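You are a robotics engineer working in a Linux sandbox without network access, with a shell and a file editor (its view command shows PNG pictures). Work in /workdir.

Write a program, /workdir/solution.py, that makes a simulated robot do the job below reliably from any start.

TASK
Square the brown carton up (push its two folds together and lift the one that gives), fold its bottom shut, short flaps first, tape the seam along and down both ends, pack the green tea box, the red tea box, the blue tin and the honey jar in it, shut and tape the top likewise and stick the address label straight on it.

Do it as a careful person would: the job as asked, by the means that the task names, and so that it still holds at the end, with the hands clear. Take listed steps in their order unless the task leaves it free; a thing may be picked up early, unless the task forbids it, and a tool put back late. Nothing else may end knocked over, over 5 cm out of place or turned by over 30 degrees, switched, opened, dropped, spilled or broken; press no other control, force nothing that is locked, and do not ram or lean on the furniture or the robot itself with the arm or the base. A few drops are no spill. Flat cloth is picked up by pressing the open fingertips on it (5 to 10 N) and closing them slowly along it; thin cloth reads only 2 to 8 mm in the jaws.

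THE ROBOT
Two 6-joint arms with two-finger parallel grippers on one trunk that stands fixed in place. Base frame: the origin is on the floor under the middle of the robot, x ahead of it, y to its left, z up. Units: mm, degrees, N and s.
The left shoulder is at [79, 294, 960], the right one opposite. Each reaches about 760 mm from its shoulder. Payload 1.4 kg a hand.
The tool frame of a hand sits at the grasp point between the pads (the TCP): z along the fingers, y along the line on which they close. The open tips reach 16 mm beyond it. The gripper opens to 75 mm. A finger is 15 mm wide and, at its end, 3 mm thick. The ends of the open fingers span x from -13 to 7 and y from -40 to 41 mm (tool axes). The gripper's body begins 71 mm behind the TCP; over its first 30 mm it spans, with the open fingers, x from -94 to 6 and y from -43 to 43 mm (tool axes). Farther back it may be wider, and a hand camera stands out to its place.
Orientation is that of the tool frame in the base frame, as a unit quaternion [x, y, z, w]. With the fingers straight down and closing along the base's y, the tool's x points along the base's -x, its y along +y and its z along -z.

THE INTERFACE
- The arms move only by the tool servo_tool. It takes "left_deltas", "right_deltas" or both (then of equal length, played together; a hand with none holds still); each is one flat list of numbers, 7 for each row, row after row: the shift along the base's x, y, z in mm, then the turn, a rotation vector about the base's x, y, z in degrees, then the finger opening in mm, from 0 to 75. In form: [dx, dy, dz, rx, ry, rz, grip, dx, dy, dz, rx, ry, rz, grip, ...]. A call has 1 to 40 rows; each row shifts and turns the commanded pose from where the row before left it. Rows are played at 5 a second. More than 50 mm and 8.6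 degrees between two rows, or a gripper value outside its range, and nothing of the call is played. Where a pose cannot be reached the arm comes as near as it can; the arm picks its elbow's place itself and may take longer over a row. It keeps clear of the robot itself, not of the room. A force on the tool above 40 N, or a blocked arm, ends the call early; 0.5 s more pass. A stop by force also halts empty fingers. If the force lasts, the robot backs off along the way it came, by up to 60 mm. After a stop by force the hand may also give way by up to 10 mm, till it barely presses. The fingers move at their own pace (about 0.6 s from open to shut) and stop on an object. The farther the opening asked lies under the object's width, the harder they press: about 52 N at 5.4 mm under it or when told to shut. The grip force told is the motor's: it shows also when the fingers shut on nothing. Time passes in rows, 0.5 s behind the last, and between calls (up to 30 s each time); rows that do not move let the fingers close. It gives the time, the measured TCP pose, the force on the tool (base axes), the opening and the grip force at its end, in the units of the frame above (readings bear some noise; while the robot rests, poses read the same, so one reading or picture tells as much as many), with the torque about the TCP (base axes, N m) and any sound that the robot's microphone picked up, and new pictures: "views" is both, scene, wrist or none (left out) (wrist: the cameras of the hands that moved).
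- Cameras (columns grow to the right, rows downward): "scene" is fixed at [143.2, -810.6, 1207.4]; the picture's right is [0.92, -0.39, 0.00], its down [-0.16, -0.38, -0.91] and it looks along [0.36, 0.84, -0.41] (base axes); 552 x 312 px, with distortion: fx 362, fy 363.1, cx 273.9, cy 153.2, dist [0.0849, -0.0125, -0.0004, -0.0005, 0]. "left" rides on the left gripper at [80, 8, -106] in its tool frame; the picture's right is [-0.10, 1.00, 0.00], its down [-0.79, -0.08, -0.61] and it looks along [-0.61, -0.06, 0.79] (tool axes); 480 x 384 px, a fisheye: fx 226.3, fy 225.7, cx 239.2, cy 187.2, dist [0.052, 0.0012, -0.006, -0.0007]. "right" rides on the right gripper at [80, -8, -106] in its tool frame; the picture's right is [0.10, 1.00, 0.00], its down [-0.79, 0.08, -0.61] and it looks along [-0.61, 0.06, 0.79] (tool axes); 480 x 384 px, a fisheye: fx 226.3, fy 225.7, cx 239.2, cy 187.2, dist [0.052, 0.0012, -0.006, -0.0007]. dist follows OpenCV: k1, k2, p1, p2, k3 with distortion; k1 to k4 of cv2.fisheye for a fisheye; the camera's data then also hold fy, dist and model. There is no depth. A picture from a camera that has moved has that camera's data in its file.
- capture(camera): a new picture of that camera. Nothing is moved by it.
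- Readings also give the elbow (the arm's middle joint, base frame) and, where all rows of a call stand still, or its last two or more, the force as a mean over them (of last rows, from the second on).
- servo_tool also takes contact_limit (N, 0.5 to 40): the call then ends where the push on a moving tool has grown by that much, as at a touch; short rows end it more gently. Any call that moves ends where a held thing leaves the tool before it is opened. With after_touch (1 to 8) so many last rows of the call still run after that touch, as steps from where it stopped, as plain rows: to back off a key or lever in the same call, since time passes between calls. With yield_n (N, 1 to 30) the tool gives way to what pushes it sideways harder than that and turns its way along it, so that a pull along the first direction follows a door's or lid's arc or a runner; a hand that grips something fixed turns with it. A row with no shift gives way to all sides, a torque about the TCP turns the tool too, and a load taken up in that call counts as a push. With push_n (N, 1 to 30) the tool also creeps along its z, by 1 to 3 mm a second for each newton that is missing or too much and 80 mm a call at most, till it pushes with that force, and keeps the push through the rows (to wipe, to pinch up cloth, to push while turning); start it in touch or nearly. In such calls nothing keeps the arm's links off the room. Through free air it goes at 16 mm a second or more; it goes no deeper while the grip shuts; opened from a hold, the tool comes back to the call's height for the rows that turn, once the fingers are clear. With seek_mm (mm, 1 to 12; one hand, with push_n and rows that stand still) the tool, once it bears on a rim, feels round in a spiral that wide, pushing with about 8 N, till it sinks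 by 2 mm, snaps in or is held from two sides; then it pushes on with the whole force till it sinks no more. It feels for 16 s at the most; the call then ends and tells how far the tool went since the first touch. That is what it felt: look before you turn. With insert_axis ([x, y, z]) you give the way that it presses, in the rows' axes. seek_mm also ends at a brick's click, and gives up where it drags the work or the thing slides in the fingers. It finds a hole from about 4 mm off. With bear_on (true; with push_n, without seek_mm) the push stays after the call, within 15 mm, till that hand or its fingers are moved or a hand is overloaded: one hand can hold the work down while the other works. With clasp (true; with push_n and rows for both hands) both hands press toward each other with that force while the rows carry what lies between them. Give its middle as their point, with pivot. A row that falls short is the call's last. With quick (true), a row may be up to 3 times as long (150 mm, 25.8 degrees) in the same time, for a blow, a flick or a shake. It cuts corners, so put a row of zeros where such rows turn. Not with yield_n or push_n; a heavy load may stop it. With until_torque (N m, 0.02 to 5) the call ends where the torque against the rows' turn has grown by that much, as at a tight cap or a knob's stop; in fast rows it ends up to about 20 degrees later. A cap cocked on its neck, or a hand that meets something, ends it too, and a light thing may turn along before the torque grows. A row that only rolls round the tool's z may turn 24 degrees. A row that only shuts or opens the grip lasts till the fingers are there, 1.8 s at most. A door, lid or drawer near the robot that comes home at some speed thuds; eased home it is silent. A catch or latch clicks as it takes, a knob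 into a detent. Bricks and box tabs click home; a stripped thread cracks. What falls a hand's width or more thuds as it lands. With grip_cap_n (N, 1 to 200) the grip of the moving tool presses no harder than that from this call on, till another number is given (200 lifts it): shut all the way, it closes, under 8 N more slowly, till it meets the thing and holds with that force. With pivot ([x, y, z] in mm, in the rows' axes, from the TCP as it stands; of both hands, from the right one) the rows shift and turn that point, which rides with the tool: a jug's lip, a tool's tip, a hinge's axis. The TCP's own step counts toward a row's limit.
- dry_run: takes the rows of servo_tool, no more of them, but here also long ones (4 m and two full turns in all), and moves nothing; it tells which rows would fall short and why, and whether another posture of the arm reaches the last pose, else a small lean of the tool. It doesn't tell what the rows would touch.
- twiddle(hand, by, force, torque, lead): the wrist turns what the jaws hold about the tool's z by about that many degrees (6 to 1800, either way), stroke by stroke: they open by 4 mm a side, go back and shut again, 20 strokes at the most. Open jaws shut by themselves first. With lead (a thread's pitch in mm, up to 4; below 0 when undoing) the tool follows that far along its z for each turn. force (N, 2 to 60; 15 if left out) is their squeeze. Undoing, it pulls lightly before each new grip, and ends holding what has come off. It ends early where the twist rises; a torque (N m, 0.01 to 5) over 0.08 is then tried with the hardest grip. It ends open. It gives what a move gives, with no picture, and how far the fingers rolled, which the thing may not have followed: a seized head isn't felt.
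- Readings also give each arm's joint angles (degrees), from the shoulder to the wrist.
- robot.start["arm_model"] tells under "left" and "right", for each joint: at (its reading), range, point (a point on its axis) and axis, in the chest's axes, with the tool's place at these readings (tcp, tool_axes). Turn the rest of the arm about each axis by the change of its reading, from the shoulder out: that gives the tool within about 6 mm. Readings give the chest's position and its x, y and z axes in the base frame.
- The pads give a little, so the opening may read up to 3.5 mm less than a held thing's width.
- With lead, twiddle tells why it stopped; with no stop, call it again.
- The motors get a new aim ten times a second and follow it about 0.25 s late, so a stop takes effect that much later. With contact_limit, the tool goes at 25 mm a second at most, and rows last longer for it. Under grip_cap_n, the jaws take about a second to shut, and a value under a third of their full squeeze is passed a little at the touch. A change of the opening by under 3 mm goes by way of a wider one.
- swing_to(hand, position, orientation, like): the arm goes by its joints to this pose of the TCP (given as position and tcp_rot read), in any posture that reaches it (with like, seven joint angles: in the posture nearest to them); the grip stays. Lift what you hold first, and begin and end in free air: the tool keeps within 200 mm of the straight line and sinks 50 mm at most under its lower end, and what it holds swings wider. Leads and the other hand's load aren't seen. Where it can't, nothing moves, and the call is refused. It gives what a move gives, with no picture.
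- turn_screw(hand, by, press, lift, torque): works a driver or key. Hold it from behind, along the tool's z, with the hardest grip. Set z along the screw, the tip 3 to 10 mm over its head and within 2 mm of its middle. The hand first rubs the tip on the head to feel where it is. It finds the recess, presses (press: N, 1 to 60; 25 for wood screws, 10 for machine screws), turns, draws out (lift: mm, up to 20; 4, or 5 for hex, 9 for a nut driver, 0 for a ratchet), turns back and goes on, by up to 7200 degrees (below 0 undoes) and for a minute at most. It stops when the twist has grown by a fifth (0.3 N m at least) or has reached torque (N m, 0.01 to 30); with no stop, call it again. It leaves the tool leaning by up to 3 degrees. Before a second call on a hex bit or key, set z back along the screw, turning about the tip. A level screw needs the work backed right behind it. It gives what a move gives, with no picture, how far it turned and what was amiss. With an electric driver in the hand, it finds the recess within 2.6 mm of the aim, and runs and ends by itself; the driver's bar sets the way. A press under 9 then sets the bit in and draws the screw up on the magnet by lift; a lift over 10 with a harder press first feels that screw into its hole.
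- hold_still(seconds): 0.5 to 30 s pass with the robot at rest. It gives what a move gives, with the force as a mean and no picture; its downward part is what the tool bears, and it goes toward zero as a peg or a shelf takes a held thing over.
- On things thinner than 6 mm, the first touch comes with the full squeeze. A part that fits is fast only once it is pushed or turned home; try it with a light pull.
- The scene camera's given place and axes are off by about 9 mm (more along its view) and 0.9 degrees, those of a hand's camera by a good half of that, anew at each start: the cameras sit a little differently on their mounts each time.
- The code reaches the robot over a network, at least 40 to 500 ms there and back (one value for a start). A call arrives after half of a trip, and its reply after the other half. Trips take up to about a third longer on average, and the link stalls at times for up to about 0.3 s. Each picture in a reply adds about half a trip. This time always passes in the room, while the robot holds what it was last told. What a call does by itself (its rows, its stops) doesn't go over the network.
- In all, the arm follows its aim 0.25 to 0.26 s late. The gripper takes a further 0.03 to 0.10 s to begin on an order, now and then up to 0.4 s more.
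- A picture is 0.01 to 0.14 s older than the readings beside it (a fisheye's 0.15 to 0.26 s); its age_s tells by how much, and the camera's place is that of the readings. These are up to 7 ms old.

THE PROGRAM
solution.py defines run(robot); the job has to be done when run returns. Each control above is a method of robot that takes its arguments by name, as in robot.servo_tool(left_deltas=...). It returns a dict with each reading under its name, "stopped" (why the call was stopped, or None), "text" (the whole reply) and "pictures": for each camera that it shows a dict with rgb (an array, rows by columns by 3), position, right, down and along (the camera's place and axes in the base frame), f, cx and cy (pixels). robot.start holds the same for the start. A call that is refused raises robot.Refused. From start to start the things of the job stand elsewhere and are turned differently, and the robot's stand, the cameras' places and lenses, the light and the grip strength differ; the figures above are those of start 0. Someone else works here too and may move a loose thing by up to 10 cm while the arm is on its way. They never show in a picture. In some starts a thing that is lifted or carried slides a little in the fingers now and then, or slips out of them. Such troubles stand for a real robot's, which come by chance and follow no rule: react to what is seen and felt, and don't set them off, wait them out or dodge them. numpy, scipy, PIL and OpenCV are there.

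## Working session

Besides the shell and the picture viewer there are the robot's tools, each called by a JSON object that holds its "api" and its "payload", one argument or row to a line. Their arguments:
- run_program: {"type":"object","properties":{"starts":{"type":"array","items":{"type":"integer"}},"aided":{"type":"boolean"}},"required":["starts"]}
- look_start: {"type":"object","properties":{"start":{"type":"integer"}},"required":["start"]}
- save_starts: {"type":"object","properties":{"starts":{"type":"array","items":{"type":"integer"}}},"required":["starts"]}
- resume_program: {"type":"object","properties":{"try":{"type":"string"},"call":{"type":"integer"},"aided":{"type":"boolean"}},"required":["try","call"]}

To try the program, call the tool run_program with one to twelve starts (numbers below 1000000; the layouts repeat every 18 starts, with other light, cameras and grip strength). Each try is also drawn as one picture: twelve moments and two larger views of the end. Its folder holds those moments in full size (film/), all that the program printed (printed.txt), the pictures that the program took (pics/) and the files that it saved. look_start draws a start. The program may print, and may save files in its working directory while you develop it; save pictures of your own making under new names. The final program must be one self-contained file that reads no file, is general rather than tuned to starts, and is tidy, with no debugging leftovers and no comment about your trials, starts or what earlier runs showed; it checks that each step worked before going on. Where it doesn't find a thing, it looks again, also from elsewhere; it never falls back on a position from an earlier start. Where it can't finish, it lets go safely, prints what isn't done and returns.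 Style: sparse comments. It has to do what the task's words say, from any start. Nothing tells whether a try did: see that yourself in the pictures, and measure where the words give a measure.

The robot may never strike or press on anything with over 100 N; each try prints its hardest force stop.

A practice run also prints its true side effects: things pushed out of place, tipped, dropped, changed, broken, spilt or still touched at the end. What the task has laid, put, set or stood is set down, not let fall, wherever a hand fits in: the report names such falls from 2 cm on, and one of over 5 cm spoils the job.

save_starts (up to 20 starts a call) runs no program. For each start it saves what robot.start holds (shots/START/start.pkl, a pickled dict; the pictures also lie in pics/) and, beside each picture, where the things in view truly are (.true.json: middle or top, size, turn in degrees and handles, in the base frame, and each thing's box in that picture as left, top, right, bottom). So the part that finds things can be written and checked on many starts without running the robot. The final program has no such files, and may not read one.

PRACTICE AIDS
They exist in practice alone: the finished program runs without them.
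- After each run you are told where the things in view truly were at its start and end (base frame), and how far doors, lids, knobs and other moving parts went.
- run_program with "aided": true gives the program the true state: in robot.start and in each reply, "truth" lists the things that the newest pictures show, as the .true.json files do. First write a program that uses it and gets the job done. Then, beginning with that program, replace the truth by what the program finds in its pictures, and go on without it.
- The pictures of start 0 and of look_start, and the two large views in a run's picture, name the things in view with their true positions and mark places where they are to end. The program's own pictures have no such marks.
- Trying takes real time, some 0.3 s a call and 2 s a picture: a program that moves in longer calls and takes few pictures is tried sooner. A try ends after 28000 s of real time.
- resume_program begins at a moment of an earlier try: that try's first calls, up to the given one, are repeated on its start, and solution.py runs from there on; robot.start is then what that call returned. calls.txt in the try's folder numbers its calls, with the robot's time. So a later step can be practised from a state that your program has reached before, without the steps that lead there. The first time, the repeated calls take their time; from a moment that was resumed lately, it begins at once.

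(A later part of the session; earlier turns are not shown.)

{"api": "run_program", "payload": {
  "starts": [236,237,238,239,240,241,242,243,244,245,246,247]
}}

```text
start 236: the program ran to its end; ended at 1601 s after 668 calls; force stops 0; side effects: none; picture: runs/083_start236/film.png
truly, at the start (base frame, mm): brown carton middle [339.0, -205.0, 742.0], turned -90.0 degrees; green tea box middle [265.0, 30.0, 760.0], turned 63.0 degrees; brown carton inside top [294.0, -205.0, 818.0], turned -90.0 degrees; red tea box middle [258.0, 168.0, 760.0], turned -179.0 degrees; blue tin middle [379.0, 20.0, 760.0], turned -56.0 degrees; honey jar middle [513.0, -66.0, 760.0], turned -116.0 degrees; address label middle [484.0, 60.0, 815.0], turned -90.0 degrees; brown carton left wall middle [339.0, -170.0, 748.0], turned to 2.0 degrees (shut 90.0, open 0.0); brown carton left top flap middle [424.0, -170.0, 748.0], turned to 0.0 degrees (shut 90.0, open 0.0); brown carton left bottom flap middle [254.0, -170.0, 748.0], turned to 0.0 degrees (shut 90.0, open 0.0); brown carton front top flap middle [428.0, -205.0, 742.0], turned to 0.0 degrees (shut 90.0, open 0.0); brown carton front bottom flap middle [250.0, -205.0, 742.0], turned to 0.0 degrees (shut 90.0, open 0.0); brown carton back wall middle [339.0, -355.0, 751.0], turned to 178.0 degrees (shut 90.0, open 0.0); brown carton back top flap middle [428.0, -355.0, 751.0], turned to 0.0 degrees (shut 90.0, open 0.0); brown carton back bottom flap middle [250.0, -355.0, 751.0], turned to 0.0 degrees (shut 90.0, open 0.0); brown carton right wall middle [339.0, -390.0, 744.0], turned to 2.0 degrees (shut 90.0, open 0.0)
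truly, at the end (base frame, mm): brown carton middle [459.0, -140.0, 792.0], turned -57.0 degrees; address label middle [379.0, -197.0, 845.0], turned -145.0 degrees; brown carton right top flap middle [436.0, -244.0, 839.0], turned to 89.9 degrees (shut 90.0, open 0.0); brown carton back top flap middle [363.0, -204.0, 843.0], turned to 90.1 degrees (shut 90.0, open 0.0); brown carton right wall middle [456.0, -276.0, 792.0], turned to 89.9 degrees (shut 90.0, open 0.0); brown carton back wall middle [331.0, -225.0, 792.0], turned to 90.1 degrees (shut 90.0, open 0.0); red tape gun middle [370.0, -623.0, 769.0], turned 9.0 degrees; brown carton front top flap middle [427.0, -161.0, 843.0], turned to 90.2 degrees (shut 90.0, open 0.0); brown carton left top flap middle [354.0, -121.0, 837.0], turned to 92.9 degrees (shut 90.0, open 0.0); brown carton back bottom flap middle [363.0, -204.0, 742.0], turned to 90.0 degrees (shut 90.0, open 0.0); carton leaflet middle [663.0, -300.0, 873.0], turned -90.0 degrees; brown carton left wall middle [333.0, -89.0, 792.0], turned to 89.9 degrees (shut 90.0, open 0.0)
truly, parts that move: brown carton left wall turns from 90 (shut) to 0 (open) degrees: 2 at the start, 2 to 129.9 on the way, 89.9 at the end; brown carton left top flap turns from 90 (shut) to 0 (open) degrees: 0 at the start, 0 to 153.9 on the way, 92.9 at the end; brown carton left bottom flap turns from 90 (shut) to 0 (open) degrees: 0 at the start, 0 to 152.8 on the way, 89.7 at the end; brown carton front top flap turns from 90 (shut) to 0 (open) degrees: 0 at the start, -8.7 to 90.3 on the way, 90.2 at the end; brown carton front bottom flap turns from 90 (shut) to 0 (open) degrees: 0 at the start, -1.4 to 90.3 on the way, 90 at the end; brown carton back wall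 turns from 90 (shut) to 0 (open) degrees: 178 at the start, 50.1 to 178 on the way, 90.1 at the end; brown carton back top flap turns from 90 (shut) to 0 (open) degrees: 0 at the start, -2 to 90.3 on the way, 90.1 at the end; brown carton back bottom flap turns from 90 (shut) to 0 (open) degrees: 0 at the start, -8.4 to 90.3 on the way, 90 at the end
The carton is packed, taped and labelled.

start 237: the program ran to its end; ended at 1697 s after 695 calls; force stops 0; side effects: none; picture: runs/083_start237/film.png
truly, at the start (base frame, mm): brown carton middle [424.0, -136.0, 742.0], turned -66.0 degrees; green tea box middle [375.0, 121.0, 760.0], turned -60.0 degrees; brown carton inside top [383.0, -154.0, 818.0], turned -66.0 degrees; red tea box middle [573.0, 281.0, 760.0], turned -131.0 degrees; blue tin middle [477.0, 160.0, 760.0], turned 101.0 degrees; honey jar middle [478.0, 323.0, 760.0], turned 65.0 degrees; address label middle [615.0, 108.0, 815.0], turned -81.0 degrees; brown carton left bottom flap middle [332.0, -139.0, 748.0], turned to 0.0 degrees (shut 90.0, open 0.0); brown carton left wall middle [409.0, -104.0, 748.0], turned to 2.0 degrees (shut 90.0, open 0.0); brown carton front bottom flap middle [343.0, -173.0, 742.0], turned to 0.0 degrees (shut 90.0, open 0.0); brown carton left top flap middle [487.0, -69.0, 748.0], turned to 0.0 degrees (shut 90.0, open 0.0); brown carton front top flap middle [505.0, -99.0, 742.0], turned to 0.0 degrees (shut 90.0, open 0.0); brown carton back bottom flap middle [405.0, -309.0, 751.0], turned to 0.0 degrees (shut 90.0, open 0.0); brown carton back wall middle [485.0, -273.0, 751.0], turned to 178.0 degrees (shut 90.0, open 0.0); brown carton right bottom flap middle [423.0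, -340.0, 744.0], turned to -0.0 degrees (shut 90.0, open 0.0); brown carton back top flap middle [566.0, -236.0, 751.0], turned to 0.0 degrees (shut 90.0, open 0.0)
truly, at the end (base frame, mm): brown carton middle [458.0, -136.0, 792.0], turned -52.0 degrees; address label middle [382.0, -205.0, 845.0], turned -143.0 degrees; brown carton right top flap middle [442.0, -242.0, 839.0], turned to 89.9 degrees (shut 90.0, open 0.0); brown carton back top flap middle [367.0, -207.0, 843.0], turned to 90.0 degrees (shut 90.0, open 0.0); brown carton back wall middle [337.0, -230.0, 792.0], turned to 90.1 degrees (shut 90.0, open 0.0); brown carton right wall middle [466.0, -272.0, 792.0], turned to 89.9 degrees (shut 90.0, open 0.0); red tape gun middle [519.0, -461.0, 769.0], turned 30.0 degrees; brown carton front top flap middle [428.0, -160.0, 843.0], turned to 90.2 degrees (shut 90.0, open 0.0); brown carton left top flap middle [352.0, -125.0, 837.0], turned to 93.2 degrees (shut 90.0, open 0.0); brown carton left wall middle [329.0, -95.0, 792.0], turned to 89.9 degrees (shut 90.0, open 0.0)
truly, parts that move: brown carton left bottom flap turns from 90 (shut) to 0 (open) degrees: 0 at the start, 0 to 152.5 on the way, 89.7 at the end; brown carton left wall turns from 90 (shut) to 0 (open) degrees: 2 at the start, 2 to 131.9 on the way, 89.9 at the end; brown carton front bottom flap turns from 90 (shut) to 0 (open) degrees: 0 at the start, -1.5 to 90.3 on the way, 90 at the end; brown carton left top flap turns from 90 (shut) to 0 (open) degrees: 0 at the start, 0 to 154.4 on the way, 93.2 at the end; brown carton front top flap turns from 90 (shut) to 0 (open) degrees: 0 at the start, -9.8 to 90.3 on the way, 90.2 at the end; brown carton back bottom flap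 turns from 90 (shut) to 0 (open) degrees: 0 at the start, -9.8 to 90.3 on the way, 90 at the end; brown carton back wall turns from 90 (shut) to 0 (open) degrees: 178 at the start, 48.1 to 178 on the way, 90.1 at the end; brown carton right bottom flap turns from 90 (shut) to 0 (open) degrees: -0 at the start, -0 to 100.5 on the way, 89.7 at the end
The carton is packed, taped and labelled.

start 238: the program ran to its end; ended at 2095 s after 861 calls; force stops 0; side effects: none; picture: runs/083_start238/film.png
truly, at the start (base frame, mm): brown carton middle [288.0, -142.0, 742.0], turned -72.0 degrees; green tea box middle [371.0, 51.0, 760.0], turned 12.0 degrees; brown carton inside top [246.0, -156.0, 818.0], turned -72.0 degrees; red tea box middle [265.0, 202.0, 760.0], turned -172.0 degrees; blue tin middle [397.0, 150.0, 760.0], turned 157.0 degrees; honey jar middle [342.0, 324.0, 760.0], turned -33.0 degrees; address label middle [536.0, 156.0, 815.0], turned -96.0 degrees; brown carton left wall middle [277.0, -109.0, 748.0], turned to 2.0 degrees (shut 90.0, open 0.0); brown carton left bottom flap middle [197.0, -136.0, 748.0], turned to 0.0 degrees (shut 90.0, open 0.0); brown carton left top flap middle [358.0, -82.0, 748.0], turned to 0.0 degrees (shut 90.0, open 0.0); label feeder middle [561.0, 153.0, 777.0], turned -96.0 degrees; brown carton front bottom flap middle [204.0, -170.0, 742.0], turned to 0.0 degrees (shut 90.0, open 0.0); brown carton front top flap middle [373.0, -115.0, 742.0], turned to 0.0 degrees (shut 90.0, open 0.0); brown carton back wall middle [336.0, -285.0, 751.0], turned to 178.0 degrees (shut 90.0, open 0.0); brown carton back bottom flap middle [251.0, -313.0, 751.0], turned to 0.0 degrees (shut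 90.0, open 0.0); brown carton back top flap middle [420.0, -257.0, 751.0], turned to 0.0 degrees (shut 90.0, open 0.0)
truly, at the end (base frame, mm): brown carton middle [437.0, -128.0, 792.0], turned -56.0 degrees; address label middle [359.0, -188.0, 845.0], turned -144.0 degrees; red tape gun middle [360.0, -520.0, 769.0], turned 33.0 degrees; brown carton right top flap middle [415.0, -232.0, 839.0], turned to 89.9 degrees (shut 90.0, open 0.0); brown carton back top flap middle [342.0, -193.0, 843.0], turned to 90.1 degrees (shut 90.0, open 0.0); brown carton right wall middle [437.0, -264.0, 792.0], turned to 90.1 degrees (shut 90.0, open 0.0); brown carton back wall middle [310.0, -214.0, 792.0], turned to 89.9 degrees (shut 90.0, open 0.0); brown carton front top flap middle [406.0, -150.0, 843.0], turned to 90.2 degrees (shut 90.0, open 0.0); brown carton left top flap middle [332.0, -110.0, 837.0], turned to 93.1 degrees (shut 90.0, open 0.0); brown carton front bottom flap middle [406.0, -150.0, 742.0], turned to 90.0 degrees (shut 90.0, open 0.0); brown carton left wall middle [311.0, -79.0, 792.0], turned to 90.1 degrees (shut 90.0, open 0.0)
truly, parts that move: brown carton left wall turns from 90 (shut) to 0 (open) degrees: 2 at the start, 2 to 132.1 on the way, 90.1 at the end; brown carton left bottom flap turns from 90 (shut) to 0 (open) degrees: 0 at the start, 0 to 153.7 on the way, 89.7 at the end; brown carton left top flap turns from 90 (shut) to 0 (open) degrees: 0 at the start, 0 to 154.4 on the way, 93.1 at the end; brown carton front bottom flap turns from 90 (shut) to 0 (open) degrees: 0 at the start, -1.3 to 90.2 on the way, 90 at the end; brown carton front top flap turns from 90 (shut) to 0 (open) degrees: 0 at the start, -26.4 to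 90.4 on the way, 90.2 at the end; brown carton back wall turns from 90 (shut) to 0 (open) degrees: 178 at the start, 47.9 to 178 on the way, 89.9 at the end; brown carton back bottom flap turns from 90 (shut) to 0 (open) degrees: 0 at the start, -9.8 to 90.3 on the way, 90 at the end; brown carton back top flap turns from 90 (shut) to 0 (open) degrees: 0 at the start, -1.5 to 90.3 on the way, 90.1 at the end
The carton is packed, taped and labelled.

start 239: the program ran to its end; ended at 1781 s after 741 calls; force stops 0; side effects: none; picture: runs/083_start239/film.png
truly, at the start (base frame, mm): brown carton middle [439.0, -55.0, 742.0], turned -90.0 degrees; green tea box middle [348.0, 119.0, 760.0], turned 2.0 degrees; brown carton inside top [394.0, -55.0, 818.0], turned -90.0 degrees; red tea box middle [351.0, 217.0, 760.0], turned -63.0 degrees; blue tin middle [503.0, 328.0, 760.0], turned 79.0 degrees; honey jar middle [433.0, 265.0, 760.0], turned -179.0 degrees; address label middle [584.0, 210.0, 815.0], turned -90.0 degrees; brown carton left bottom flap middle [354.0, -20.0, 748.0], turned to 0.0 degrees (shut 90.0, open 0.0); brown carton front bottom flap middle [350.0, -55.0, 742.0], turned to 0.0 degrees (shut 90.0, open 0.0); brown carton back bottom flap middle [350.0, -205.0, 751.0], turned to 0.0 degrees (shut 90.0, open 0.0); brown carton left wall middle [439.0, -20.0, 748.0], turned to 2.0 degrees (shut 90.0, open 0.0); label feeder middle [610.0, 210.0, 777.0], turned -90.0 degrees; brown carton right bottom flap middle [354.0, -240.0, 744.0], turned to -0.0 degrees (shut 90.0, open 0.0); brown carton back wall middle [439.0, -205.0, 751.0], turned to 178.0 degrees (shut 90.0, open 0.0); brown carton right wall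 middle [439.0, -240.0, 744.0], turned to 2.0 degrees (shut 90.0, open 0.0); brown carton left top flap middle [524.0, -20.0, 748.0], turned to 0.0 degrees (shut 90.0, open 0.0)
truly, at the end (base frame, mm): brown carton middle [478.0, -125.0, 792.0], turned -55.0 degrees; address label middle [399.0, -186.0, 845.0], turned -144.0 degrees; brown carton right top flap middle [459.0, -230.0, 839.0], turned to 89.9 degrees (shut 90.0, open 0.0); red tape gun middle [470.0, -461.0, 769.0], turned 28.0 degrees; brown carton back top flap middle [384.0, -193.0, 843.0], turned to 90.1 degrees (shut 90.0, open 0.0); brown carton back wall middle [353.0, -215.0, 792.0], turned to 90.2 degrees (shut 90.0, open 0.0); brown carton right wall middle [481.0, -261.0, 792.0], turned to 89.8 degrees (shut 90.0, open 0.0); brown carton front top flap middle [447.0, -147.0, 843.0], turned to 90.2 degrees (shut 90.0, open 0.0); brown carton left top flap middle [373.0, -110.0, 838.0], turned to 92.3 degrees (shut 90.0, open 0.0); brown carton back bottom flap middle [384.0, -193.0, 742.0], turned to 90.0 degrees (shut 90.0, open 0.0); label feeder middle [610.0, 210.0, 777.0], turned -90.0 degrees; brown carton left wall middle [351.0, -79.0, 792.0], turned to 89.8 degrees (shut 90.0, open 0.0)
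truly, parts that move: brown carton left bottom flap turns from 90 (shut) to 0 (open) degrees: 0 at the start, 0 to 150.3 on the way, 89.7 at the end; brown carton front bottom flap turns from 90 (shut) to 0 (open) degrees: 0 at the start, -1.3 to 90.3 on the way, 90 at the end; brown carton back bottom flap turns from 90 (shut) to 0 (open) degrees: 0 at the start, -9.1 to 90.3 on the way, 90 at the end; brown carton left wall turns from 90 (shut) to 0 (open) degrees: 2 at the start, 2 to 130.8 on the way, 89.8 at the end; brown carton right bottom flap turns from 90 (shut) to 0 (open) degrees: -0 at the start, -1.1 to 97.2 on the way, 89.7 at the end; brown carton back wall turns from 90 (shut) to 0 (open) degrees: 178 at the start, 49.2 to 178 on the way, 90.2 at the end; brown carton right wall turns from 90 (shut) to 0 (open) degrees: 2 at the start, 2 to 130.8 on the way, 89.8 at the end; brown carton left top flap turns from 90 (shut) to 0 (open) degrees: 0 at the start, 0 to 153.1 on the way, 92.3 at the end
The carton is packed, taped and labelled.

start 240: the program ran to its end; ended at 1653 s after 676 calls; force stops 0; side effects: none; picture: runs/083_start240/film.png
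truly, at the start (base frame, mm): brown carton middle [343.0, -116.0, 742.0], turned -94.0 degrees; green tea box middle [424.0, 91.0, 760.0], turned 62.0 degrees; brown carton inside top [299.0, -112.0, 818.0], turned -94.0 degrees; red tea box middle [299.0, 158.0, 760.0], turned 25.0 degrees; blue tin middle [367.0, 287.0, 760.0], turned 7.0 degrees; honey jar middle [281.0, 68.0, 760.0], turned -1.0 degrees; address label middle [549.0, 156.0, 815.0], turned -120.0 degrees; brown carton left bottom flap middle [261.0, -74.0, 748.0], turned to 0.0 degrees (shut 90.0, open 0.0); brown carton front bottom flap middle [254.0, -109.0, 742.0], turned to 0.0 degrees (shut 90.0, open 0.0); brown carton left wall middle [346.0, -81.0, 748.0], turned to 2.0 degrees (shut 90.0, open 0.0); brown carton back bottom flap middle [243.0, -258.0, 751.0], turned to 0.0 degrees (shut 90.0, open 0.0); brown carton left top flap middle [430.0, -87.0, 748.0], turned to 0.0 degrees (shut 90.0, open 0.0); brown carton back wall middle [332.0, -265.0, 751.0], turned to 178.0 degrees (shut 90.0, open 0.0); brown carton front top flap middle [432.0, -122.0, 742.0], turned to 0.0 degrees (shut 90.0, open 0.0); label feeder middle [572.0, 143.0, 777.0], turned -120.0 degrees; brown carton right bottom flap middle [244.0, -294.0, 744.0], turned to -0.0 degrees (shut 90.0, open 0.0)
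truly, at the end (base frame, mm): brown carton middle [472.0, -133.0, 792.0], turned -55.0 degrees; address label middle [391.0, -194.0, 845.0], turned -145.0 degrees; red tape gun middle [409.0, -458.0, 769.0], turned 19.0 degrees; brown carton right top flap middle [451.0, -238.0, 839.0], turned to 89.9 degrees (shut 90.0, open 0.0); brown carton back top flap middle [377.0, -200.0, 843.0], turned to 90.1 degrees (shut 90.0, open 0.0); brown carton back wall middle [346.0, -222.0, 792.0], turned to 90.1 degrees (shut 90.0, open 0.0); brown carton right wall middle [473.0, -269.0, 792.0], turned to 89.9 degrees (shut 90.0, open 0.0); brown carton front top flap middle [441.0, -155.0, 843.0], turned to 90.2 degrees (shut 90.0, open 0.0); brown carton left top flap middle [367.0, -117.0, 837.0], turned to 92.7 degrees (shut 90.0, open 0.0); brown carton left wall middle [345.0, -86.0, 792.0], turned to 89.9 degrees (shut 90.0, open 0.0); label feeder middle [572.0, 143.0, 777.0], turned -120.0 degrees
truly, parts that move: brown carton left bottom flap turns from 90 (shut) to 0 (open) degrees: 0 at the start, 0 to 155.9 on the way, 89.7 at the end; brown carton front bottom flap turns from 90 (shut) to 0 (open) degrees: 0 at the start, -3.2 to 90.3 on the way, 90 at the end; brown carton left wall turns from 90 (shut) to 0 (open) degrees: 2 at the start, 2 to 131.1 on the way, 89.9 at the end; brown carton back bottom flap turns from 90 (shut) to 0 (open) degrees: 0 at the start, -9.3 to 90.3 on the way, 90 at the end; brown carton left top flap turns from 90 (shut) to 0 (open) degrees: 0 at the start, 0 to 153.7 on the way, 92.7 at the end; brown carton back wall turns from 90 (shut) to 0 (open) degrees: 178 at the start, 48.9 to 178 on the way, 90.1 at the end; brown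 carton front top flap turns from 90 (shut) to 0 (open) degrees: 0 at the start, -9.4 to 90.3 on the way, 90.2 at the end; brown carton right bottom flap turns from 90 (shut) to 0 (open) degrees: -0 at the start, -0 to 100.7 on the way, 89.7 at the end
The carton is packed, taped and labelled.

start 241: the program ran to its end; ended at 1636 s after 657 calls; force stops 0; side effects: none; picture: runs/083_start241/film.png
truly, at the start (base frame, mm): brown carton middle [464.0, -165.0, 742.0], turned -96.0 degrees; green tea box middle [321.0, 76.0, 760.0], turned 65.0 degrees; brown carton inside top [420.0, -160.0, 818.0], turned -96.0 degrees; red tea box middle [412.0, 26.0, 760.0], turned 100.0 degrees; blue tin middle [512.0, 135.0, 760.0], turned 65.0 degrees; honey jar middle [525.0, 8.0, 760.0], turned 44.0 degrees; address label middle [659.0, 46.0, 815.0], turned -76.0 degrees; brown carton front bottom flap middle [376.0, -155.0, 742.0], turned to 0.0 degrees (shut 90.0, open 0.0); brown carton left bottom flap middle [384.0, -121.0, 748.0], turned to 0.0 degrees (shut 90.0, open 0.0); brown carton back bottom flap middle [359.0, -304.0, 751.0], turned to 0.0 degrees (shut 90.0, open 0.0); brown carton right bottom flap middle [359.0, -340.0, 744.0], turned to -0.0 degrees (shut 90.0, open 0.0); brown carton left wall middle [468.0, -130.0, 748.0], turned to 2.0 degrees (shut 90.0, open 0.0); brown carton back wall middle [447.0, -314.0, 751.0], turned to 178.0 degrees (shut 90.0, open 0.0); brown carton front top flap middle [552.0, -175.0, 742.0], turned to 0.0 degrees (shut 90.0, open 0.0); brown carton left top flap middle [553.0, -140.0, 748.0], turned to 0.0 degrees (shut 90.0, open 0.0); brown carton back top flap middle [536.0, -324.0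, 751.0], turned to 0.0 degrees (shut 90.0, open 0.0)
truly, at the end (base frame, mm): brown carton middle [470.0, -129.0, 792.0], turned -56.0 degrees; address label middle [391.0, -187.0, 845.0], turned -145.0 degrees; brown carton right top flap middle [448.0, -233.0, 839.0], turned to 89.9 degrees (shut 90.0, open 0.0); brown carton back top flap middle [375.0, -194.0, 843.0], turned to 90.0 degrees (shut 90.0, open 0.0); brown carton right wall middle [469.0, -265.0, 792.0], turned to 89.9 degrees (shut 90.0, open 0.0); brown carton back wall middle [343.0, -216.0, 792.0], turned to 90.1 degrees (shut 90.0, open 0.0); brown carton front top flap middle [439.0, -151.0, 843.0], turned to 90.2 degrees (shut 90.0, open 0.0); brown carton left top flap middle [365.0, -111.0, 838.0], turned to 92.2 degrees (shut 90.0, open 0.0); brown carton back bottom flap middle [375.0, -194.0, 742.0], turned to 90.0 degrees (shut 90.0, open 0.0); red tape gun middle [547.0, -585.0, 769.0], turned 21.0 degrees; brown carton front bottom flap middle [439.0, -151.0, 742.0], turned to 90.0 degrees (shut 90.0, open 0.0); brown carton left wall middle [344.0, -80.0, 792.0], turned to 89.9 degrees (shut 90.0, open 0.0)
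truly, parts that move: brown carton front bottom flap turns from 90 (shut) to 0 (open) degrees: 0 at the start, -2.1 to 90.3 on the way, 90 at the end; brown carton left bottom flap turns from 90 (shut) to 0 (open) degrees: 0 at the start, 0 to 152.1 on the way, 89.7 at the end; brown carton back bottom flap turns from 90 (shut) to 0 (open) degrees: 0 at the start, -8.2 to 90.3 on the way, 90 at the end; brown carton right bottom flap turns from 90 (shut) to 0 (open) degrees: -0 at the start, -0 to 99.7 on the way, 89.7 at the end; brown carton left wall turns from 90 (shut) to 0 (open) degrees: 2 at the start, 2 to 129.3 on the way, 89.9 at the end; brown carton back wall turns from 90 (shut) to 0 (open) degrees: 178 at the start, 50.7 to 178 on the way, 90.1 at the end; brown carton front top flap turns from 90 (shut) to 0 (open) degrees: 0 at the start, -9.5 to 90.3 on the way, 90.2 at the end; brown carton left top flap turns from 90 (shut) to 0 (open) degrees: 0 at the start, 0 to 152.7 on the way, 92.2 at the end
The carton is packed, taped and labelled.

start 242: the program ran to its end; ended at 1750 s after 740 calls; force stops 0; side effects: none; picture: runs/083_start242/film.png
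truly, at the start (base frame, mm): brown carton middle [441.0, -114.0, 742.0], turned -85.0 degrees; green tea box middle [541.0, 236.0, 760.0], turned -21.0 degrees; brown carton inside top [396.0, -118.0, 818.0], turned -85.0 degrees; red tea box middle [454.0, 88.0, 760.0], turned -79.0 degrees; blue tin middle [591.0, 51.0, 760.0], turned 122.0 degrees; honey jar middle [435.0, 220.0, 760.0], turned -70.0 degrees; address label middle [727.0, 74.0, 815.0], turned -114.0 degrees; brown carton left bottom flap middle [353.0, -86.0, 748.0], turned to 0.0 degrees (shut 90.0, open 0.0); brown carton front bottom flap middle [352.0, -122.0, 742.0], turned to 0.0 degrees (shut 90.0, open 0.0); brown carton left wall middle [437.0, -79.0, 748.0], turned to 2.0 degrees (shut 90.0, open 0.0); brown carton back bottom flap middle [366.0, -271.0, 751.0], turned to 0.0 degrees (shut 90.0, open 0.0); brown carton right bottom flap middle [373.0, -305.0, 744.0], turned to -0.0 degrees (shut 90.0, open 0.0); brown carton back wall middle [454.0, -263.0, 751.0], turned to 178.0 degrees (shut 90.0, open 0.0); brown carton left top flap middle [522.0, -71.0, 748.0], turned to 0.0 degrees (shut 90.0, open 0.0); brown carton right wall middle [457.0, -298.0, 744.0], turned to 2.0 degrees (shut 90.0, open 0.0); brown carton front top flap middle [529.0, -105.0, 742.0], turned to 0.0 degrees (shut 90.0, open 0.0)
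truly, at the end (base frame, mm): brown carton middle [512.0, -130.0, 792.0], turned -51.0 degrees; address label middle [435.0, -200.0, 845.0], turned -141.0 degrees; brown carton back top flap middle [423.0, -204.0, 843.0], turned to 90.1 degrees (shut 90.0, open 0.0); brown carton right top flap middle [500.0, -236.0, 839.0], turned to 89.9 degrees (shut 90.0, open 0.0); brown carton back wall middle [394.0, -228.0, 792.0], turned to 90.1 degrees (shut 90.0, open 0.0); brown carton right wall middle [524.0, -266.0, 792.0], turned to 89.9 degrees (shut 90.0, open 0.0); brown carton front top flap middle [483.0, -155.0, 843.0], turned to 90.2 degrees (shut 90.0, open 0.0); brown carton left top flap middle [406.0, -122.0, 837.0], turned to 93.6 degrees (shut 90.0, open 0.0); red tape gun middle [559.0, -566.0, 769.0], turned 27.0 degrees; brown carton left wall middle [382.0, -93.0, 792.0], turned to 89.9 degrees (shut 90.0, open 0.0)
truly, parts that move: brown carton left bottom flap turns from 90 (shut) to 0 (open) degrees: 0 at the start, 0 to 154.6 on the way, 89.7 at the end; brown carton front bottom flap turns from 90 (shut) to 0 (open) degrees: 0 at the start, -2.2 to 90.3 on the way, 90 at the end; brown carton left wall turns from 90 (shut) to 0 (open) degrees: 2 at the start, 2 to 129.7 on the way, 89.9 at the end; brown carton back bottom flap turns from 90 (shut) to 0 (open) degrees: 0 at the start, -8.6 to 90.3 on the way, 90 at the end; brown carton right bottom flap turns from 90 (shut) to 0 (open) degrees: -0 at the start, -0 to 101.7 on the way, 89.7 at the end; brown carton back wall turns from 90 (shut) to 0 (open) degrees: 178 at the start, 50.3 to 178 on the way, 90.1 at the end; brown carton left top flap turns from 90 (shut) to 0 (open) degrees: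 0 at the start, 0 to 155 on the way, 93.6 at the end; brown carton right wall turns from 90 (shut) to 0 (open) degrees: 2 at the start, 2 to 129.7 on the way, 89.9 at the end
The carton is packed, taped and labelled.

start 243: the program ran to its end; ended at 1777 s after 741 calls; force stops 0; side effects: none; picture: runs/083_start243/film.png
truly, at the start (base frame, mm): brown carton middle [372.0, -291.0, 742.0], turned -84.0 degrees; green tea box middle [369.0, 155.0, 760.0], turned 95.0 degrees; brown carton inside top [328.0, -296.0, 818.0], turned -84.0 degrees; red tea box middle [249.0, 121.0, 760.0], turned 86.0 degrees; blue tin middle [282.0, 29.0, 760.0], turned 179.0 degrees; honey jar middle [264.0, -61.0, 760.0], turned -51.0 degrees; address label middle [409.0, -50.0, 815.0], turned -112.0 degrees; brown carton left wall middle [368.0, -256.0, 748.0], turned to 2.0 degrees (shut 90.0, open 0.0); brown carton left top flap middle [453.0, -247.0, 748.0], turned to 0.0 degrees (shut 90.0, open 0.0); brown carton left bottom flap middle [284.0, -266.0, 748.0], turned to 0.0 degrees (shut 90.0, open 0.0); brown carton front top flap middle [460.0, -281.0, 742.0], turned to 0.0 degrees (shut 90.0, open 0.0); brown carton front bottom flap middle [284.0, -301.0, 742.0], turned to 0.0 degrees (shut 90.0, open 0.0); label feeder middle [433.0, -60.0, 777.0], turned -112.0 degrees; brown carton back wall middle [389.0, -440.0, 751.0], turned to 178.0 degrees (shut 90.0, open 0.0); brown carton back top flap middle [477.0, -430.0, 751.0], turned to 0.0 degrees (shut 90.0, open 0.0); brown carton back bottom flap middle [301.0, -450.0, 751.0], turned to 0.0 degrees (shut 90.0, open 0.0)
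truly, at the end (base frame, mm): brown carton middle [444.0, -234.0, 792.0], turned -61.0 degrees; address label middle [360.0, -285.0, 845.0], turned -150.0 degrees; brown carton right top flap middle [412.0, -336.0, 839.0], turned to 89.9 degrees (shut 90.0, open 0.0); brown carton back top flap middle [343.0, -290.0, 843.0], turned to 90.0 degrees (shut 90.0, open 0.0); brown carton right wall middle [430.0, -369.0, 792.0], turned to 89.8 degrees (shut 90.0, open 0.0); brown carton front top flap middle [410.0, -253.0, 843.0], turned to 90.2 degrees (shut 90.0, open 0.0); brown carton back wall middle [309.0, -309.0, 792.0], turned to 90.2 degrees (shut 90.0, open 0.0); brown carton left top flap middle [341.0, -207.0, 837.0], turned to 93.7 degrees (shut 90.0, open 0.0); red tape gun middle [346.0, -629.0, 769.0], turned 0.0 degrees; brown carton left wall middle [322.0, -174.0, 792.0], turned to 89.8 degrees (shut 90.0, open 0.0); carton leaflet middle [631.0, -368.0, 873.0], turned -90.0 degrees
truly, parts that move: brown carton left wall turns from 90 (shut) to 0 (open) degrees: 2 at the start, 2 to 127.8 on the way, 89.8 at the end; brown carton left top flap turns from 90 (shut) to 0 (open) degrees: 0 at the start, 0 to 155.3 on the way, 93.7 at the end; brown carton left bottom flap turns from 90 (shut) to 0 (open) degrees: 0 at the start, 0 to 154.1 on the way, 89.7 at the end; brown carton front top flap turns from 90 (shut) to 0 (open) degrees: 0 at the start, -5 to 90.3 on the way, 90.2 at the end; brown carton front bottom flap turns from 90 (shut) to 0 (open) degrees: 0 at the start, -3.8 to 90.3 on the way, 90 at the end; brown carton back wall turns from 90 (shut) to 0 (open) degrees: 178 at the start, 52.2 to 178 on the way, 90.2 at the end; brown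 carton back top flap turns from 90 (shut) to 0 (open) degrees: 0 at the start, -3 to 90.3 on the way, 90 at the end; brown carton back bottom flap turns from 90 (shut) to 0 (open) degrees: 0 at the start, -8.2 to 90.3 on the way, 90 at the end
The carton is packed, taped and labelled.

start 244: the program ran to its end; ended at 1679 s after 711 calls; force stops 0; side effects: none; picture: runs/083_start244/film.png
truly, at the start (base frame, mm): brown carton middle [362.0, -166.0, 742.0], turned -84.0 degrees; green tea box middle [391.0, 185.0, 760.0], turned -161.0 degrees; brown carton inside top [318.0, -170.0, 818.0], turned -84.0 degrees; red tea box middle [238.0, 136.0, 760.0], turned 26.0 degrees; blue tin middle [400.0, 80.0, 760.0], turned 10.0 degrees; honey jar middle [506.0, 158.0, 760.0], turned -4.0 degrees; address label middle [484.0, 60.0, 815.0], turned -90.0 degrees; brown carton left wall middle [359.0, -131.0, 748.0], turned to 2.0 degrees (shut 90.0, open 0.0); brown carton left bottom flap middle [274.0, -140.0, 748.0], turned to 0.0 degrees (shut 90.0, open 0.0); brown carton front bottom flap middle [274.0, -175.0, 742.0], turned to 0.0 degrees (shut 90.0, open 0.0); brown carton left top flap middle [443.0, -122.0, 748.0], turned to 0.0 degrees (shut 90.0, open 0.0); brown carton front top flap middle [451.0, -156.0, 742.0], turned to 0.0 degrees (shut 90.0, open 0.0); label feeder middle [510.0, 60.0, 777.0], turned -90.0 degrees; brown carton back wall middle [378.0, -315.0, 751.0], turned to 178.0 degrees (shut 90.0, open 0.0); brown carton back bottom flap middle [290.0, -324.0, 751.0], turned to 0.0 degrees (shut 90.0, open 0.0); brown carton back top flap middle [467.0, -305.0, 751.0], turned to 0.0 degrees (shut 90.0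, open 0.0)
truly, at the end (base frame, mm): brown carton middle [467.0, -133.0, 792.0], turned -58.0 degrees; address label middle [387.0, -188.0, 845.0], turned -148.0 degrees; brown carton right top flap middle [441.0, -236.0, 839.0], turned to 89.9 degrees (shut 90.0, open 0.0); brown carton back top flap middle [369.0, -195.0, 843.0], turned to 90.1 degrees (shut 90.0, open 0.0); brown carton right wall middle [462.0, -269.0, 792.0], turned to 89.7 degrees (shut 90.0, open 0.0); brown carton back wall middle [337.0, -215.0, 792.0], turned to 90.3 degrees (shut 90.0, open 0.0); red tape gun middle [378.0, -619.0, 769.0], turned 12.0 degrees; brown carton front top flap middle [435.0, -153.0, 843.0], turned to 90.2 degrees (shut 90.0, open 0.0); brown carton left top flap middle [363.0, -112.0, 837.0], turned to 93.5 degrees (shut 90.0, open 0.0); brown carton back bottom flap middle [369.0, -195.0, 742.0], turned to 90.0 degrees (shut 90.0, open 0.0); carton leaflet middle [663.0, -300.0, 873.0], turned -90.0 degrees; brown carton left wall middle [342.0, -79.0, 792.0], turned to 89.7 degrees (shut 90.0, open 0.0)
truly, parts that move: brown carton left wall turns from 90 (shut) to 0 (open) degrees: 2 at the start, 2 to 130.6 on the way, 89.7 at the end; brown carton left bottom flap turns from 90 (shut) to 0 (open) degrees: 0 at the start, 0 to 154.1 on the way, 89.7 at the end; brown carton front bottom flap turns from 90 (shut) to 0 (open) degrees: 0 at the start, -1.9 to 90.3 on the way, 90 at the end; brown carton left top flap turns from 90 (shut) to 0 (open) degrees: 0 at the start, 0 to 154.9 on the way, 93.5 at the end; brown carton front top flap turns from 90 (shut) to 0 (open) degrees: 0 at the start, -9.2 to 90.3 on the way, 90.2 at the end; brown carton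 back wall turns from 90 (shut) to 0 (open) degrees: 178 at the start, 49.4 to 178 on the way, 90.3 at the end; brown carton back bottom flap turns from 90 (shut) to 0 (open) degrees: 0 at the start, -8.4 to 90.3 on the way, 90 at the end; brown carton back top flap turns from 90 (shut) to 0 (open) degrees: 0 at the start, -1.2 to 90.3 on the way, 90.1 at the end
The carton is packed, taped and labelled.

start 245: the program ran to its end; ended at 1921 s after 743 calls; force stops 0; side effects: none; picture: runs/083_start245/film.png
truly, at the start (base frame, mm): brown carton middle [523.0, -248.0, 742.0], turned -86.0 degrees; green tea box middle [635.0, 121.0, 760.0], turned -61.0 degrees; brown carton inside top [479.0, -252.0, 818.0], turned -86.0 degrees; red tea box middle [513.0, 134.0, 760.0], turned 55.0 degrees; blue tin middle [452.0, -45.0, 760.0], turned -126.0 degrees; honey jar middle [406.0, 113.0, 760.0], turned -31.0 degrees; address label middle [583.0, -39.0, 815.0], turned -76.0 degrees; brown carton left bottom flap middle [436.0, -220.0, 748.0], turned to 0.0 degrees (shut 90.0, open 0.0); brown carton front bottom flap middle [435.0, -255.0, 742.0], turned to 0.0 degrees (shut 90.0, open 0.0); brown carton left wall middle [520.0, -213.0, 748.0], turned to 2.0 degrees (shut 90.0, open 0.0); brown carton back bottom flap middle [446.0, -405.0, 751.0], turned to 0.0 degrees (shut 90.0, open 0.0); brown carton right bottom flap middle [453.0, -439.0, 744.0], turned to -0.0 degrees (shut 90.0, open 0.0); brown carton left top flap middle [605.0, -207.0, 748.0], turned to 0.0 degrees (shut 90.0, open 0.0); brown carton back wall middle [535.0, -398.0, 751.0], turned to 178.0 degrees (shut 90.0, open 0.0); brown carton front top flap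 middle [612.0, -242.0, 742.0], turned to 0.0 degrees (shut 90.0, open 0.0); brown carton right wall middle [537.0, -433.0, 744.0], turned to 2.0 degrees (shut 90.0, open 0.0)
truly, at the end (base frame, mm): brown carton middle [501.0, -128.0, 792.0], turned -51.0 degrees; address label middle [425.0, -188.0, 845.0], turned -141.0 degrees; brown carton back top flap middle [411.0, -200.0, 843.0], turned to 90.0 degrees (shut 90.0, open 0.0); brown carton right top flap middle [487.0, -233.0, 839.0], turned to 89.9 degrees (shut 90.0, open 0.0); brown carton back wall middle [381.0, -224.0, 792.0], turned to 90.1 degrees (shut 90.0, open 0.0); brown carton right wall middle [511.0, -263.0, 792.0], turned to 89.9 degrees (shut 90.0, open 0.0); brown carton front top flap middle [471.0, -151.0, 843.0], turned to 90.2 degrees (shut 90.0, open 0.0); brown carton left top flap middle [395.0, -118.0, 837.0], turned to 94.0 degrees (shut 90.0, open 0.0); brown carton back bottom flap middle [411.0, -200.0, 742.0], turned to 90.0 degrees (shut 90.0, open 0.0); brown carton left wall middle [371.0, -88.0, 792.0], turned to 89.9 degrees (shut 90.0, open 0.0)
truly, parts that move: brown carton left bottom flap turns from 90 (shut) to 0 (open) degrees: 0 at the start, 0 to 153.5 on the way, 89.7 at the end; brown carton front bottom flap turns from 90 (shut) to 0 (open) degrees: 0 at the start, -2 to 90.3 on the way, 90 at the end; brown carton left wall turns from 90 (shut) to 0 (open) degrees: 2 at the start, 2 to 129.4 on the way, 89.9 at the end; brown carton back bottom flap turns from 90 (shut) to 0 (open) degrees: 0 at the start, -7.9 to 90.3 on the way, 90 at the end; brown carton right bottom flap turns from 90 (shut) to 0 (open) degrees: -0 at the start, -0 to 99.2 on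 the way, 89.7 at the end; brown carton left top flap turns from 90 (shut) to 0 (open) degrees: 0 at the start, 0 to 155.5 on the way, 94 at the end; brown carton back wall turns from 90 (shut) to 0 (open) degrees: 178 at the start, 50.6 to 178 on the way, 90.1 at the end; brown carton front top flap turns from 90 (shut) to 0 (open) degrees: 0 at the start, -8.4 to 90.3 on the way, 90.2 at the end
The carton is packed, taped and labelled.

start 246: the program ran to its end; ended at 1794 s after 691 calls; force stops 0; side effects: none; picture: runs/083_start246/film.png
truly, at the start (base frame, mm): brown carton middle [327.0, -201.0, 742.0], turned -86.0 degrees; green tea box middle [251.0, 0.0, 760.0], turned 98.0 degrees; brown carton inside top [282.0, -205.0, 818.0], turned -86.0 degrees; red tea box middle [289.0, 144.0, 760.0], turned 130.0 degrees; blue tin middle [339.0, -16.0, 760.0], turned -156.0 degrees; honey jar middle [421.0, 225.0, 760.0], turned 180.0 degrees; address label middle [541.0, 54.0, 815.0], turned -58.0 degrees; brown carton left wall middle [324.0, -166.0, 748.0], turned to 2.0 degrees (shut 90.0, open 0.0); brown carton left bottom flap middle [239.0, -173.0, 748.0], turned to 0.0 degrees (shut 90.0, open 0.0); brown carton front bottom flap middle [238.0, -208.0, 742.0], turned to 0.0 degrees (shut 90.0, open 0.0); brown carton left top flap middle [409.0, -160.0, 748.0], turned to 0.0 degrees (shut 90.0, open 0.0); brown carton front top flap middle [415.0, -195.0, 742.0], turned to 0.0 degrees (shut 90.0, open 0.0); label feeder middle [562.0, 68.0, 777.0], turned -58.0 degrees; brown carton back wall middle [338.0, -351.0, 751.0], turned to 178.0 degrees (shut 90.0, open 0.0); brown carton back bottom flap middle [249.0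, -358.0, 751.0], turned to 0.0 degrees (shut 90.0, open 0.0); brown carton back top flap middle [427.0, -344.0, 751.0], turned to 0.0 degrees (shut 90.0, open 0.0)
truly, at the end (base frame, mm): brown carton middle [476.0, -128.0, 792.0], turned -54.0 degrees; address label middle [399.0, -191.0, 845.0], turned -144.0 degrees; brown carton right top flap middle [457.0, -233.0, 839.0], turned to 89.9 degrees (shut 90.0, open 0.0); brown carton back top flap middle [382.0, -196.0, 843.0], turned to 90.2 degrees (shut 90.0, open 0.0); brown carton back wall middle [352.0, -219.0, 792.0], turned to 90.3 degrees (shut 90.0, open 0.0); brown carton right wall middle [479.0, -264.0, 792.0], turned to 89.7 degrees (shut 90.0, open 0.0); red tape gun middle [435.0, -588.0, 769.0], turned 13.0 degrees; brown carton front top flap middle [445.0, -150.0, 843.0], turned to 90.2 degrees (shut 90.0, open 0.0); brown carton left top flap middle [371.0, -113.0, 838.0], turned to 92.5 degrees (shut 90.0, open 0.0); brown carton left wall middle [348.0, -83.0, 792.0], turned to 89.7 degrees (shut 90.0, open 0.0); carton leaflet middle [697.0, -246.0, 873.0], turned -86.0 degrees
truly, parts that move: brown carton left wall turns from 90 (shut) to 0 (open) degrees: 2 at the start, 2 to 130 on the way, 89.7 at the end; brown carton left bottom flap turns from 90 (shut) to 0 (open) degrees: 0 at the start, 0 to 153.7 on the way, 89.7 at the end; brown carton front bottom flap turns from 90 (shut) to 0 (open) degrees: 0 at the start, -3.1 to 90.3 on the way, 90 at the end; brown carton left top flap turns from 90 (shut) to 0 (open) degrees: 0 at the start, 0 to 153.3 on the way, 92.5 at the end; brown carton front top flap turns from 90 (shut) to 0 (open) degrees: 0 at the start, -8.7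 to 90.3 on the way, 90.2 at the end; brown carton back wall turns from 90 (shut) to 0 (open) degrees: 178 at the start, 50 to 178 on the way, 90.3 at the end; brown carton back bottom flap turns from 90 (shut) to 0 (open) degrees: 0 at the start, -9.6 to 90.3 on the way, 90 at the end; brown carton back top flap turns from 90 (shut) to 0 (open) degrees: 0 at the start, -1.6 to 90.3 on the way, 90.2 at the end
The carton is packed, taped and labelled.

start 247: the program ran to its end; ended at 1866 s after 765 calls; force stops 0; side effects: none; picture: runs/083_start247/film.png
truly, at the start (base frame, mm): brown carton middle [520.0, -68.0, 742.0], turned -98.0 degrees; green tea box middle [424.0, 234.0, 760.0], turned 103.0 degrees; brown carton inside top [476.0, -62.0, 818.0], turned -98.0 degrees; red tea box middle [540.0, 278.0, 760.0], turned 96.0 degrees; blue tin middle [459.0, 132.0, 760.0], turned -4.0 degrees; honey jar middle [668.0, 44.0, 760.0], turned -41.0 degrees; address label middle [678.0, 189.0, 815.0], turned -109.0 degrees; brown carton front bottom flap middle [432.0, -56.0, 742.0], turned to 0.0 degrees (shut 90.0, open 0.0); brown carton back bottom flap middle [412.0, -205.0, 751.0], turned to 0.0 degrees (shut 90.0, open 0.0); brown carton left bottom flap middle [441.0, -22.0, 748.0], turned to 0.0 degrees (shut 90.0, open 0.0); brown carton right bottom flap middle [411.0, -240.0, 744.0], turned to -0.0 degrees (shut 90.0, open 0.0); brown carton back wall middle [500.0, -217.0, 751.0], turned to 178.0 degrees (shut 90.0, open 0.0); brown carton left wall middle [525.0, -33.0, 748.0], turned to 2.0 degrees (shut 90.0, open 0.0); brown carton right wall middle [495.0, -252.0, 744.0], turned to 2.0 degrees (shut 90.0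, open 0.0); brown carton front top flap middle [608.0, -80.0, 742.0], turned to 0.0 degrees (shut 90.0, open 0.0); brown carton left top flap middle [609.0, -45.0, 748.0], turned to 0.0 degrees (shut 90.0, open 0.0)
truly, at the end (base frame, mm): brown carton middle [462.0, -139.0, 792.0], turned -56.0 degrees; address label middle [385.0, -197.0, 845.0], turned -145.0 degrees; brown carton right top flap middle [439.0, -243.0, 839.0], turned to 89.9 degrees (shut 90.0, open 0.0); brown carton back top flap middle [366.0, -204.0, 843.0], turned to 90.1 degrees (shut 90.0, open 0.0); brown carton right wall middle [461.0, -275.0, 792.0], turned to 89.7 degrees (shut 90.0, open 0.0); brown carton back wall middle [335.0, -225.0, 792.0], turned to 90.3 degrees (shut 90.0, open 0.0); brown carton front top flap middle [430.0, -160.0, 843.0], turned to 90.2 degrees (shut 90.0, open 0.0); red tape gun middle [535.0, -501.0, 769.0], turned 35.0 degrees; brown carton left top flap middle [357.0, -121.0, 838.0], turned to 92.3 degrees (shut 90.0, open 0.0); brown carton back bottom flap middle [366.0, -204.0, 742.0], turned to 90.0 degrees (shut 90.0, open 0.0); brown carton left wall middle [336.0, -89.0, 792.0], turned to 89.7 degrees (shut 90.0, open 0.0)
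truly, parts that move: brown carton front bottom flap turns from 90 (shut) to 0 (open) degrees: 0 at the start, -2 to 90.3 on the way, 90 at the end; brown carton back bottom flap turns from 90 (shut) to 0 (open) degrees: 0 at the start, -8.8 to 90.3 on the way, 90 at the end; brown carton left bottom flap turns from 90 (shut) to 0 (open) degrees: 0 at the start, 0 to 152.8 on the way, 89.7 at the end; brown carton right bottom flap turns from 90 (shut) to 0 (open) degrees: -0 at the start, -0 to 99.7 on the way, 89.7 at the end; brown carton back wall turns from 90 (shut) to 0 (open) degrees: 178 at the start, 50.4 to 178 on the way, 90.3 at the end; brown carton left wall turns from 90 (shut) to 0 (open) degrees: 2 at the start, 2 to 129.6 on the way, 89.7 at the end; brown carton right wall turns from 90 (shut) to 0 (open) degrees: 2 at the start, 2 to 129.6 on the way, 89.7 at the end; brown carton front top flap turns from 90 (shut) to 0 (open) degrees: 0 at the start, -9.5 to 90.3 on the way, 90.2 at the end
The carton is packed, taped and labelled.
```

```bash
cd /workdir && cp solution.py final_083.py && cp -r src src_083; grep -c swing runs/083_*/calls.txt | tr '\n' ' '; grep -H swing runs/083_*/calls.txt | cut -c1-70; python3 chk.py 83 236 237 238 239 240 241; cp v/a.png v/a1.png; python3 chk.py 83 242 243 244 245 246 247; cp v/a.png v/a2.png
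```

```text
runs/083_start236/calls.txt:0 runs/083_start237/calls.txt:0 runs/083_start238/calls.txt:2 runs/083_start239/calls.txt:0 runs/083_start240/calls.txt:0 runs/083_start241/calls.txt:0 runs/083_start242/calls.txt:0 runs/083_start243/calls.txt:0 runs/083_start244/calls.txt:0 runs/083_start245/calls.txt:0 runs/083_start246/calls.txt:4 runs/083_start247/calls.txt:2 runs/083_start238/calls.txt:325 842.0 s swing_to
runs/083_start238/calls.txt:326 843.0 s swing_to
runs/083_start246/calls.txt:473 1255.9 s swing_to
runs/083_start246/calls.txt:474 1256.9 s swing_to
runs/083_start246/calls.txt:477 1260.0 s swing_to
runs/083_start246/calls.txt:478 1261.0 s swing_to
runs/083_start247/calls.txt:479 1183.6 s swing_to
runs/083_start247/calls.txt:480 1184.5 s swing_to
236 [331, 495, 677, 716]
237 [325, 517, 703, 744]
242 [390, 590, 748, 790]
243 [358, 572, 750, 791]
244 [327, 529, 717, 760]
245 [359, 564, 740, 781]
246 [323, 470, 703, 743]
247 [330, 587, 774, 816]Traceback (most recent call last):
  File "/workdir/chk.py", line 23, in <module>
    g=J[-2] if len(J)>1 else J[-1]
                             ~^^^^
IndexError: list index out of range
```

View /workdir/v/a1.png

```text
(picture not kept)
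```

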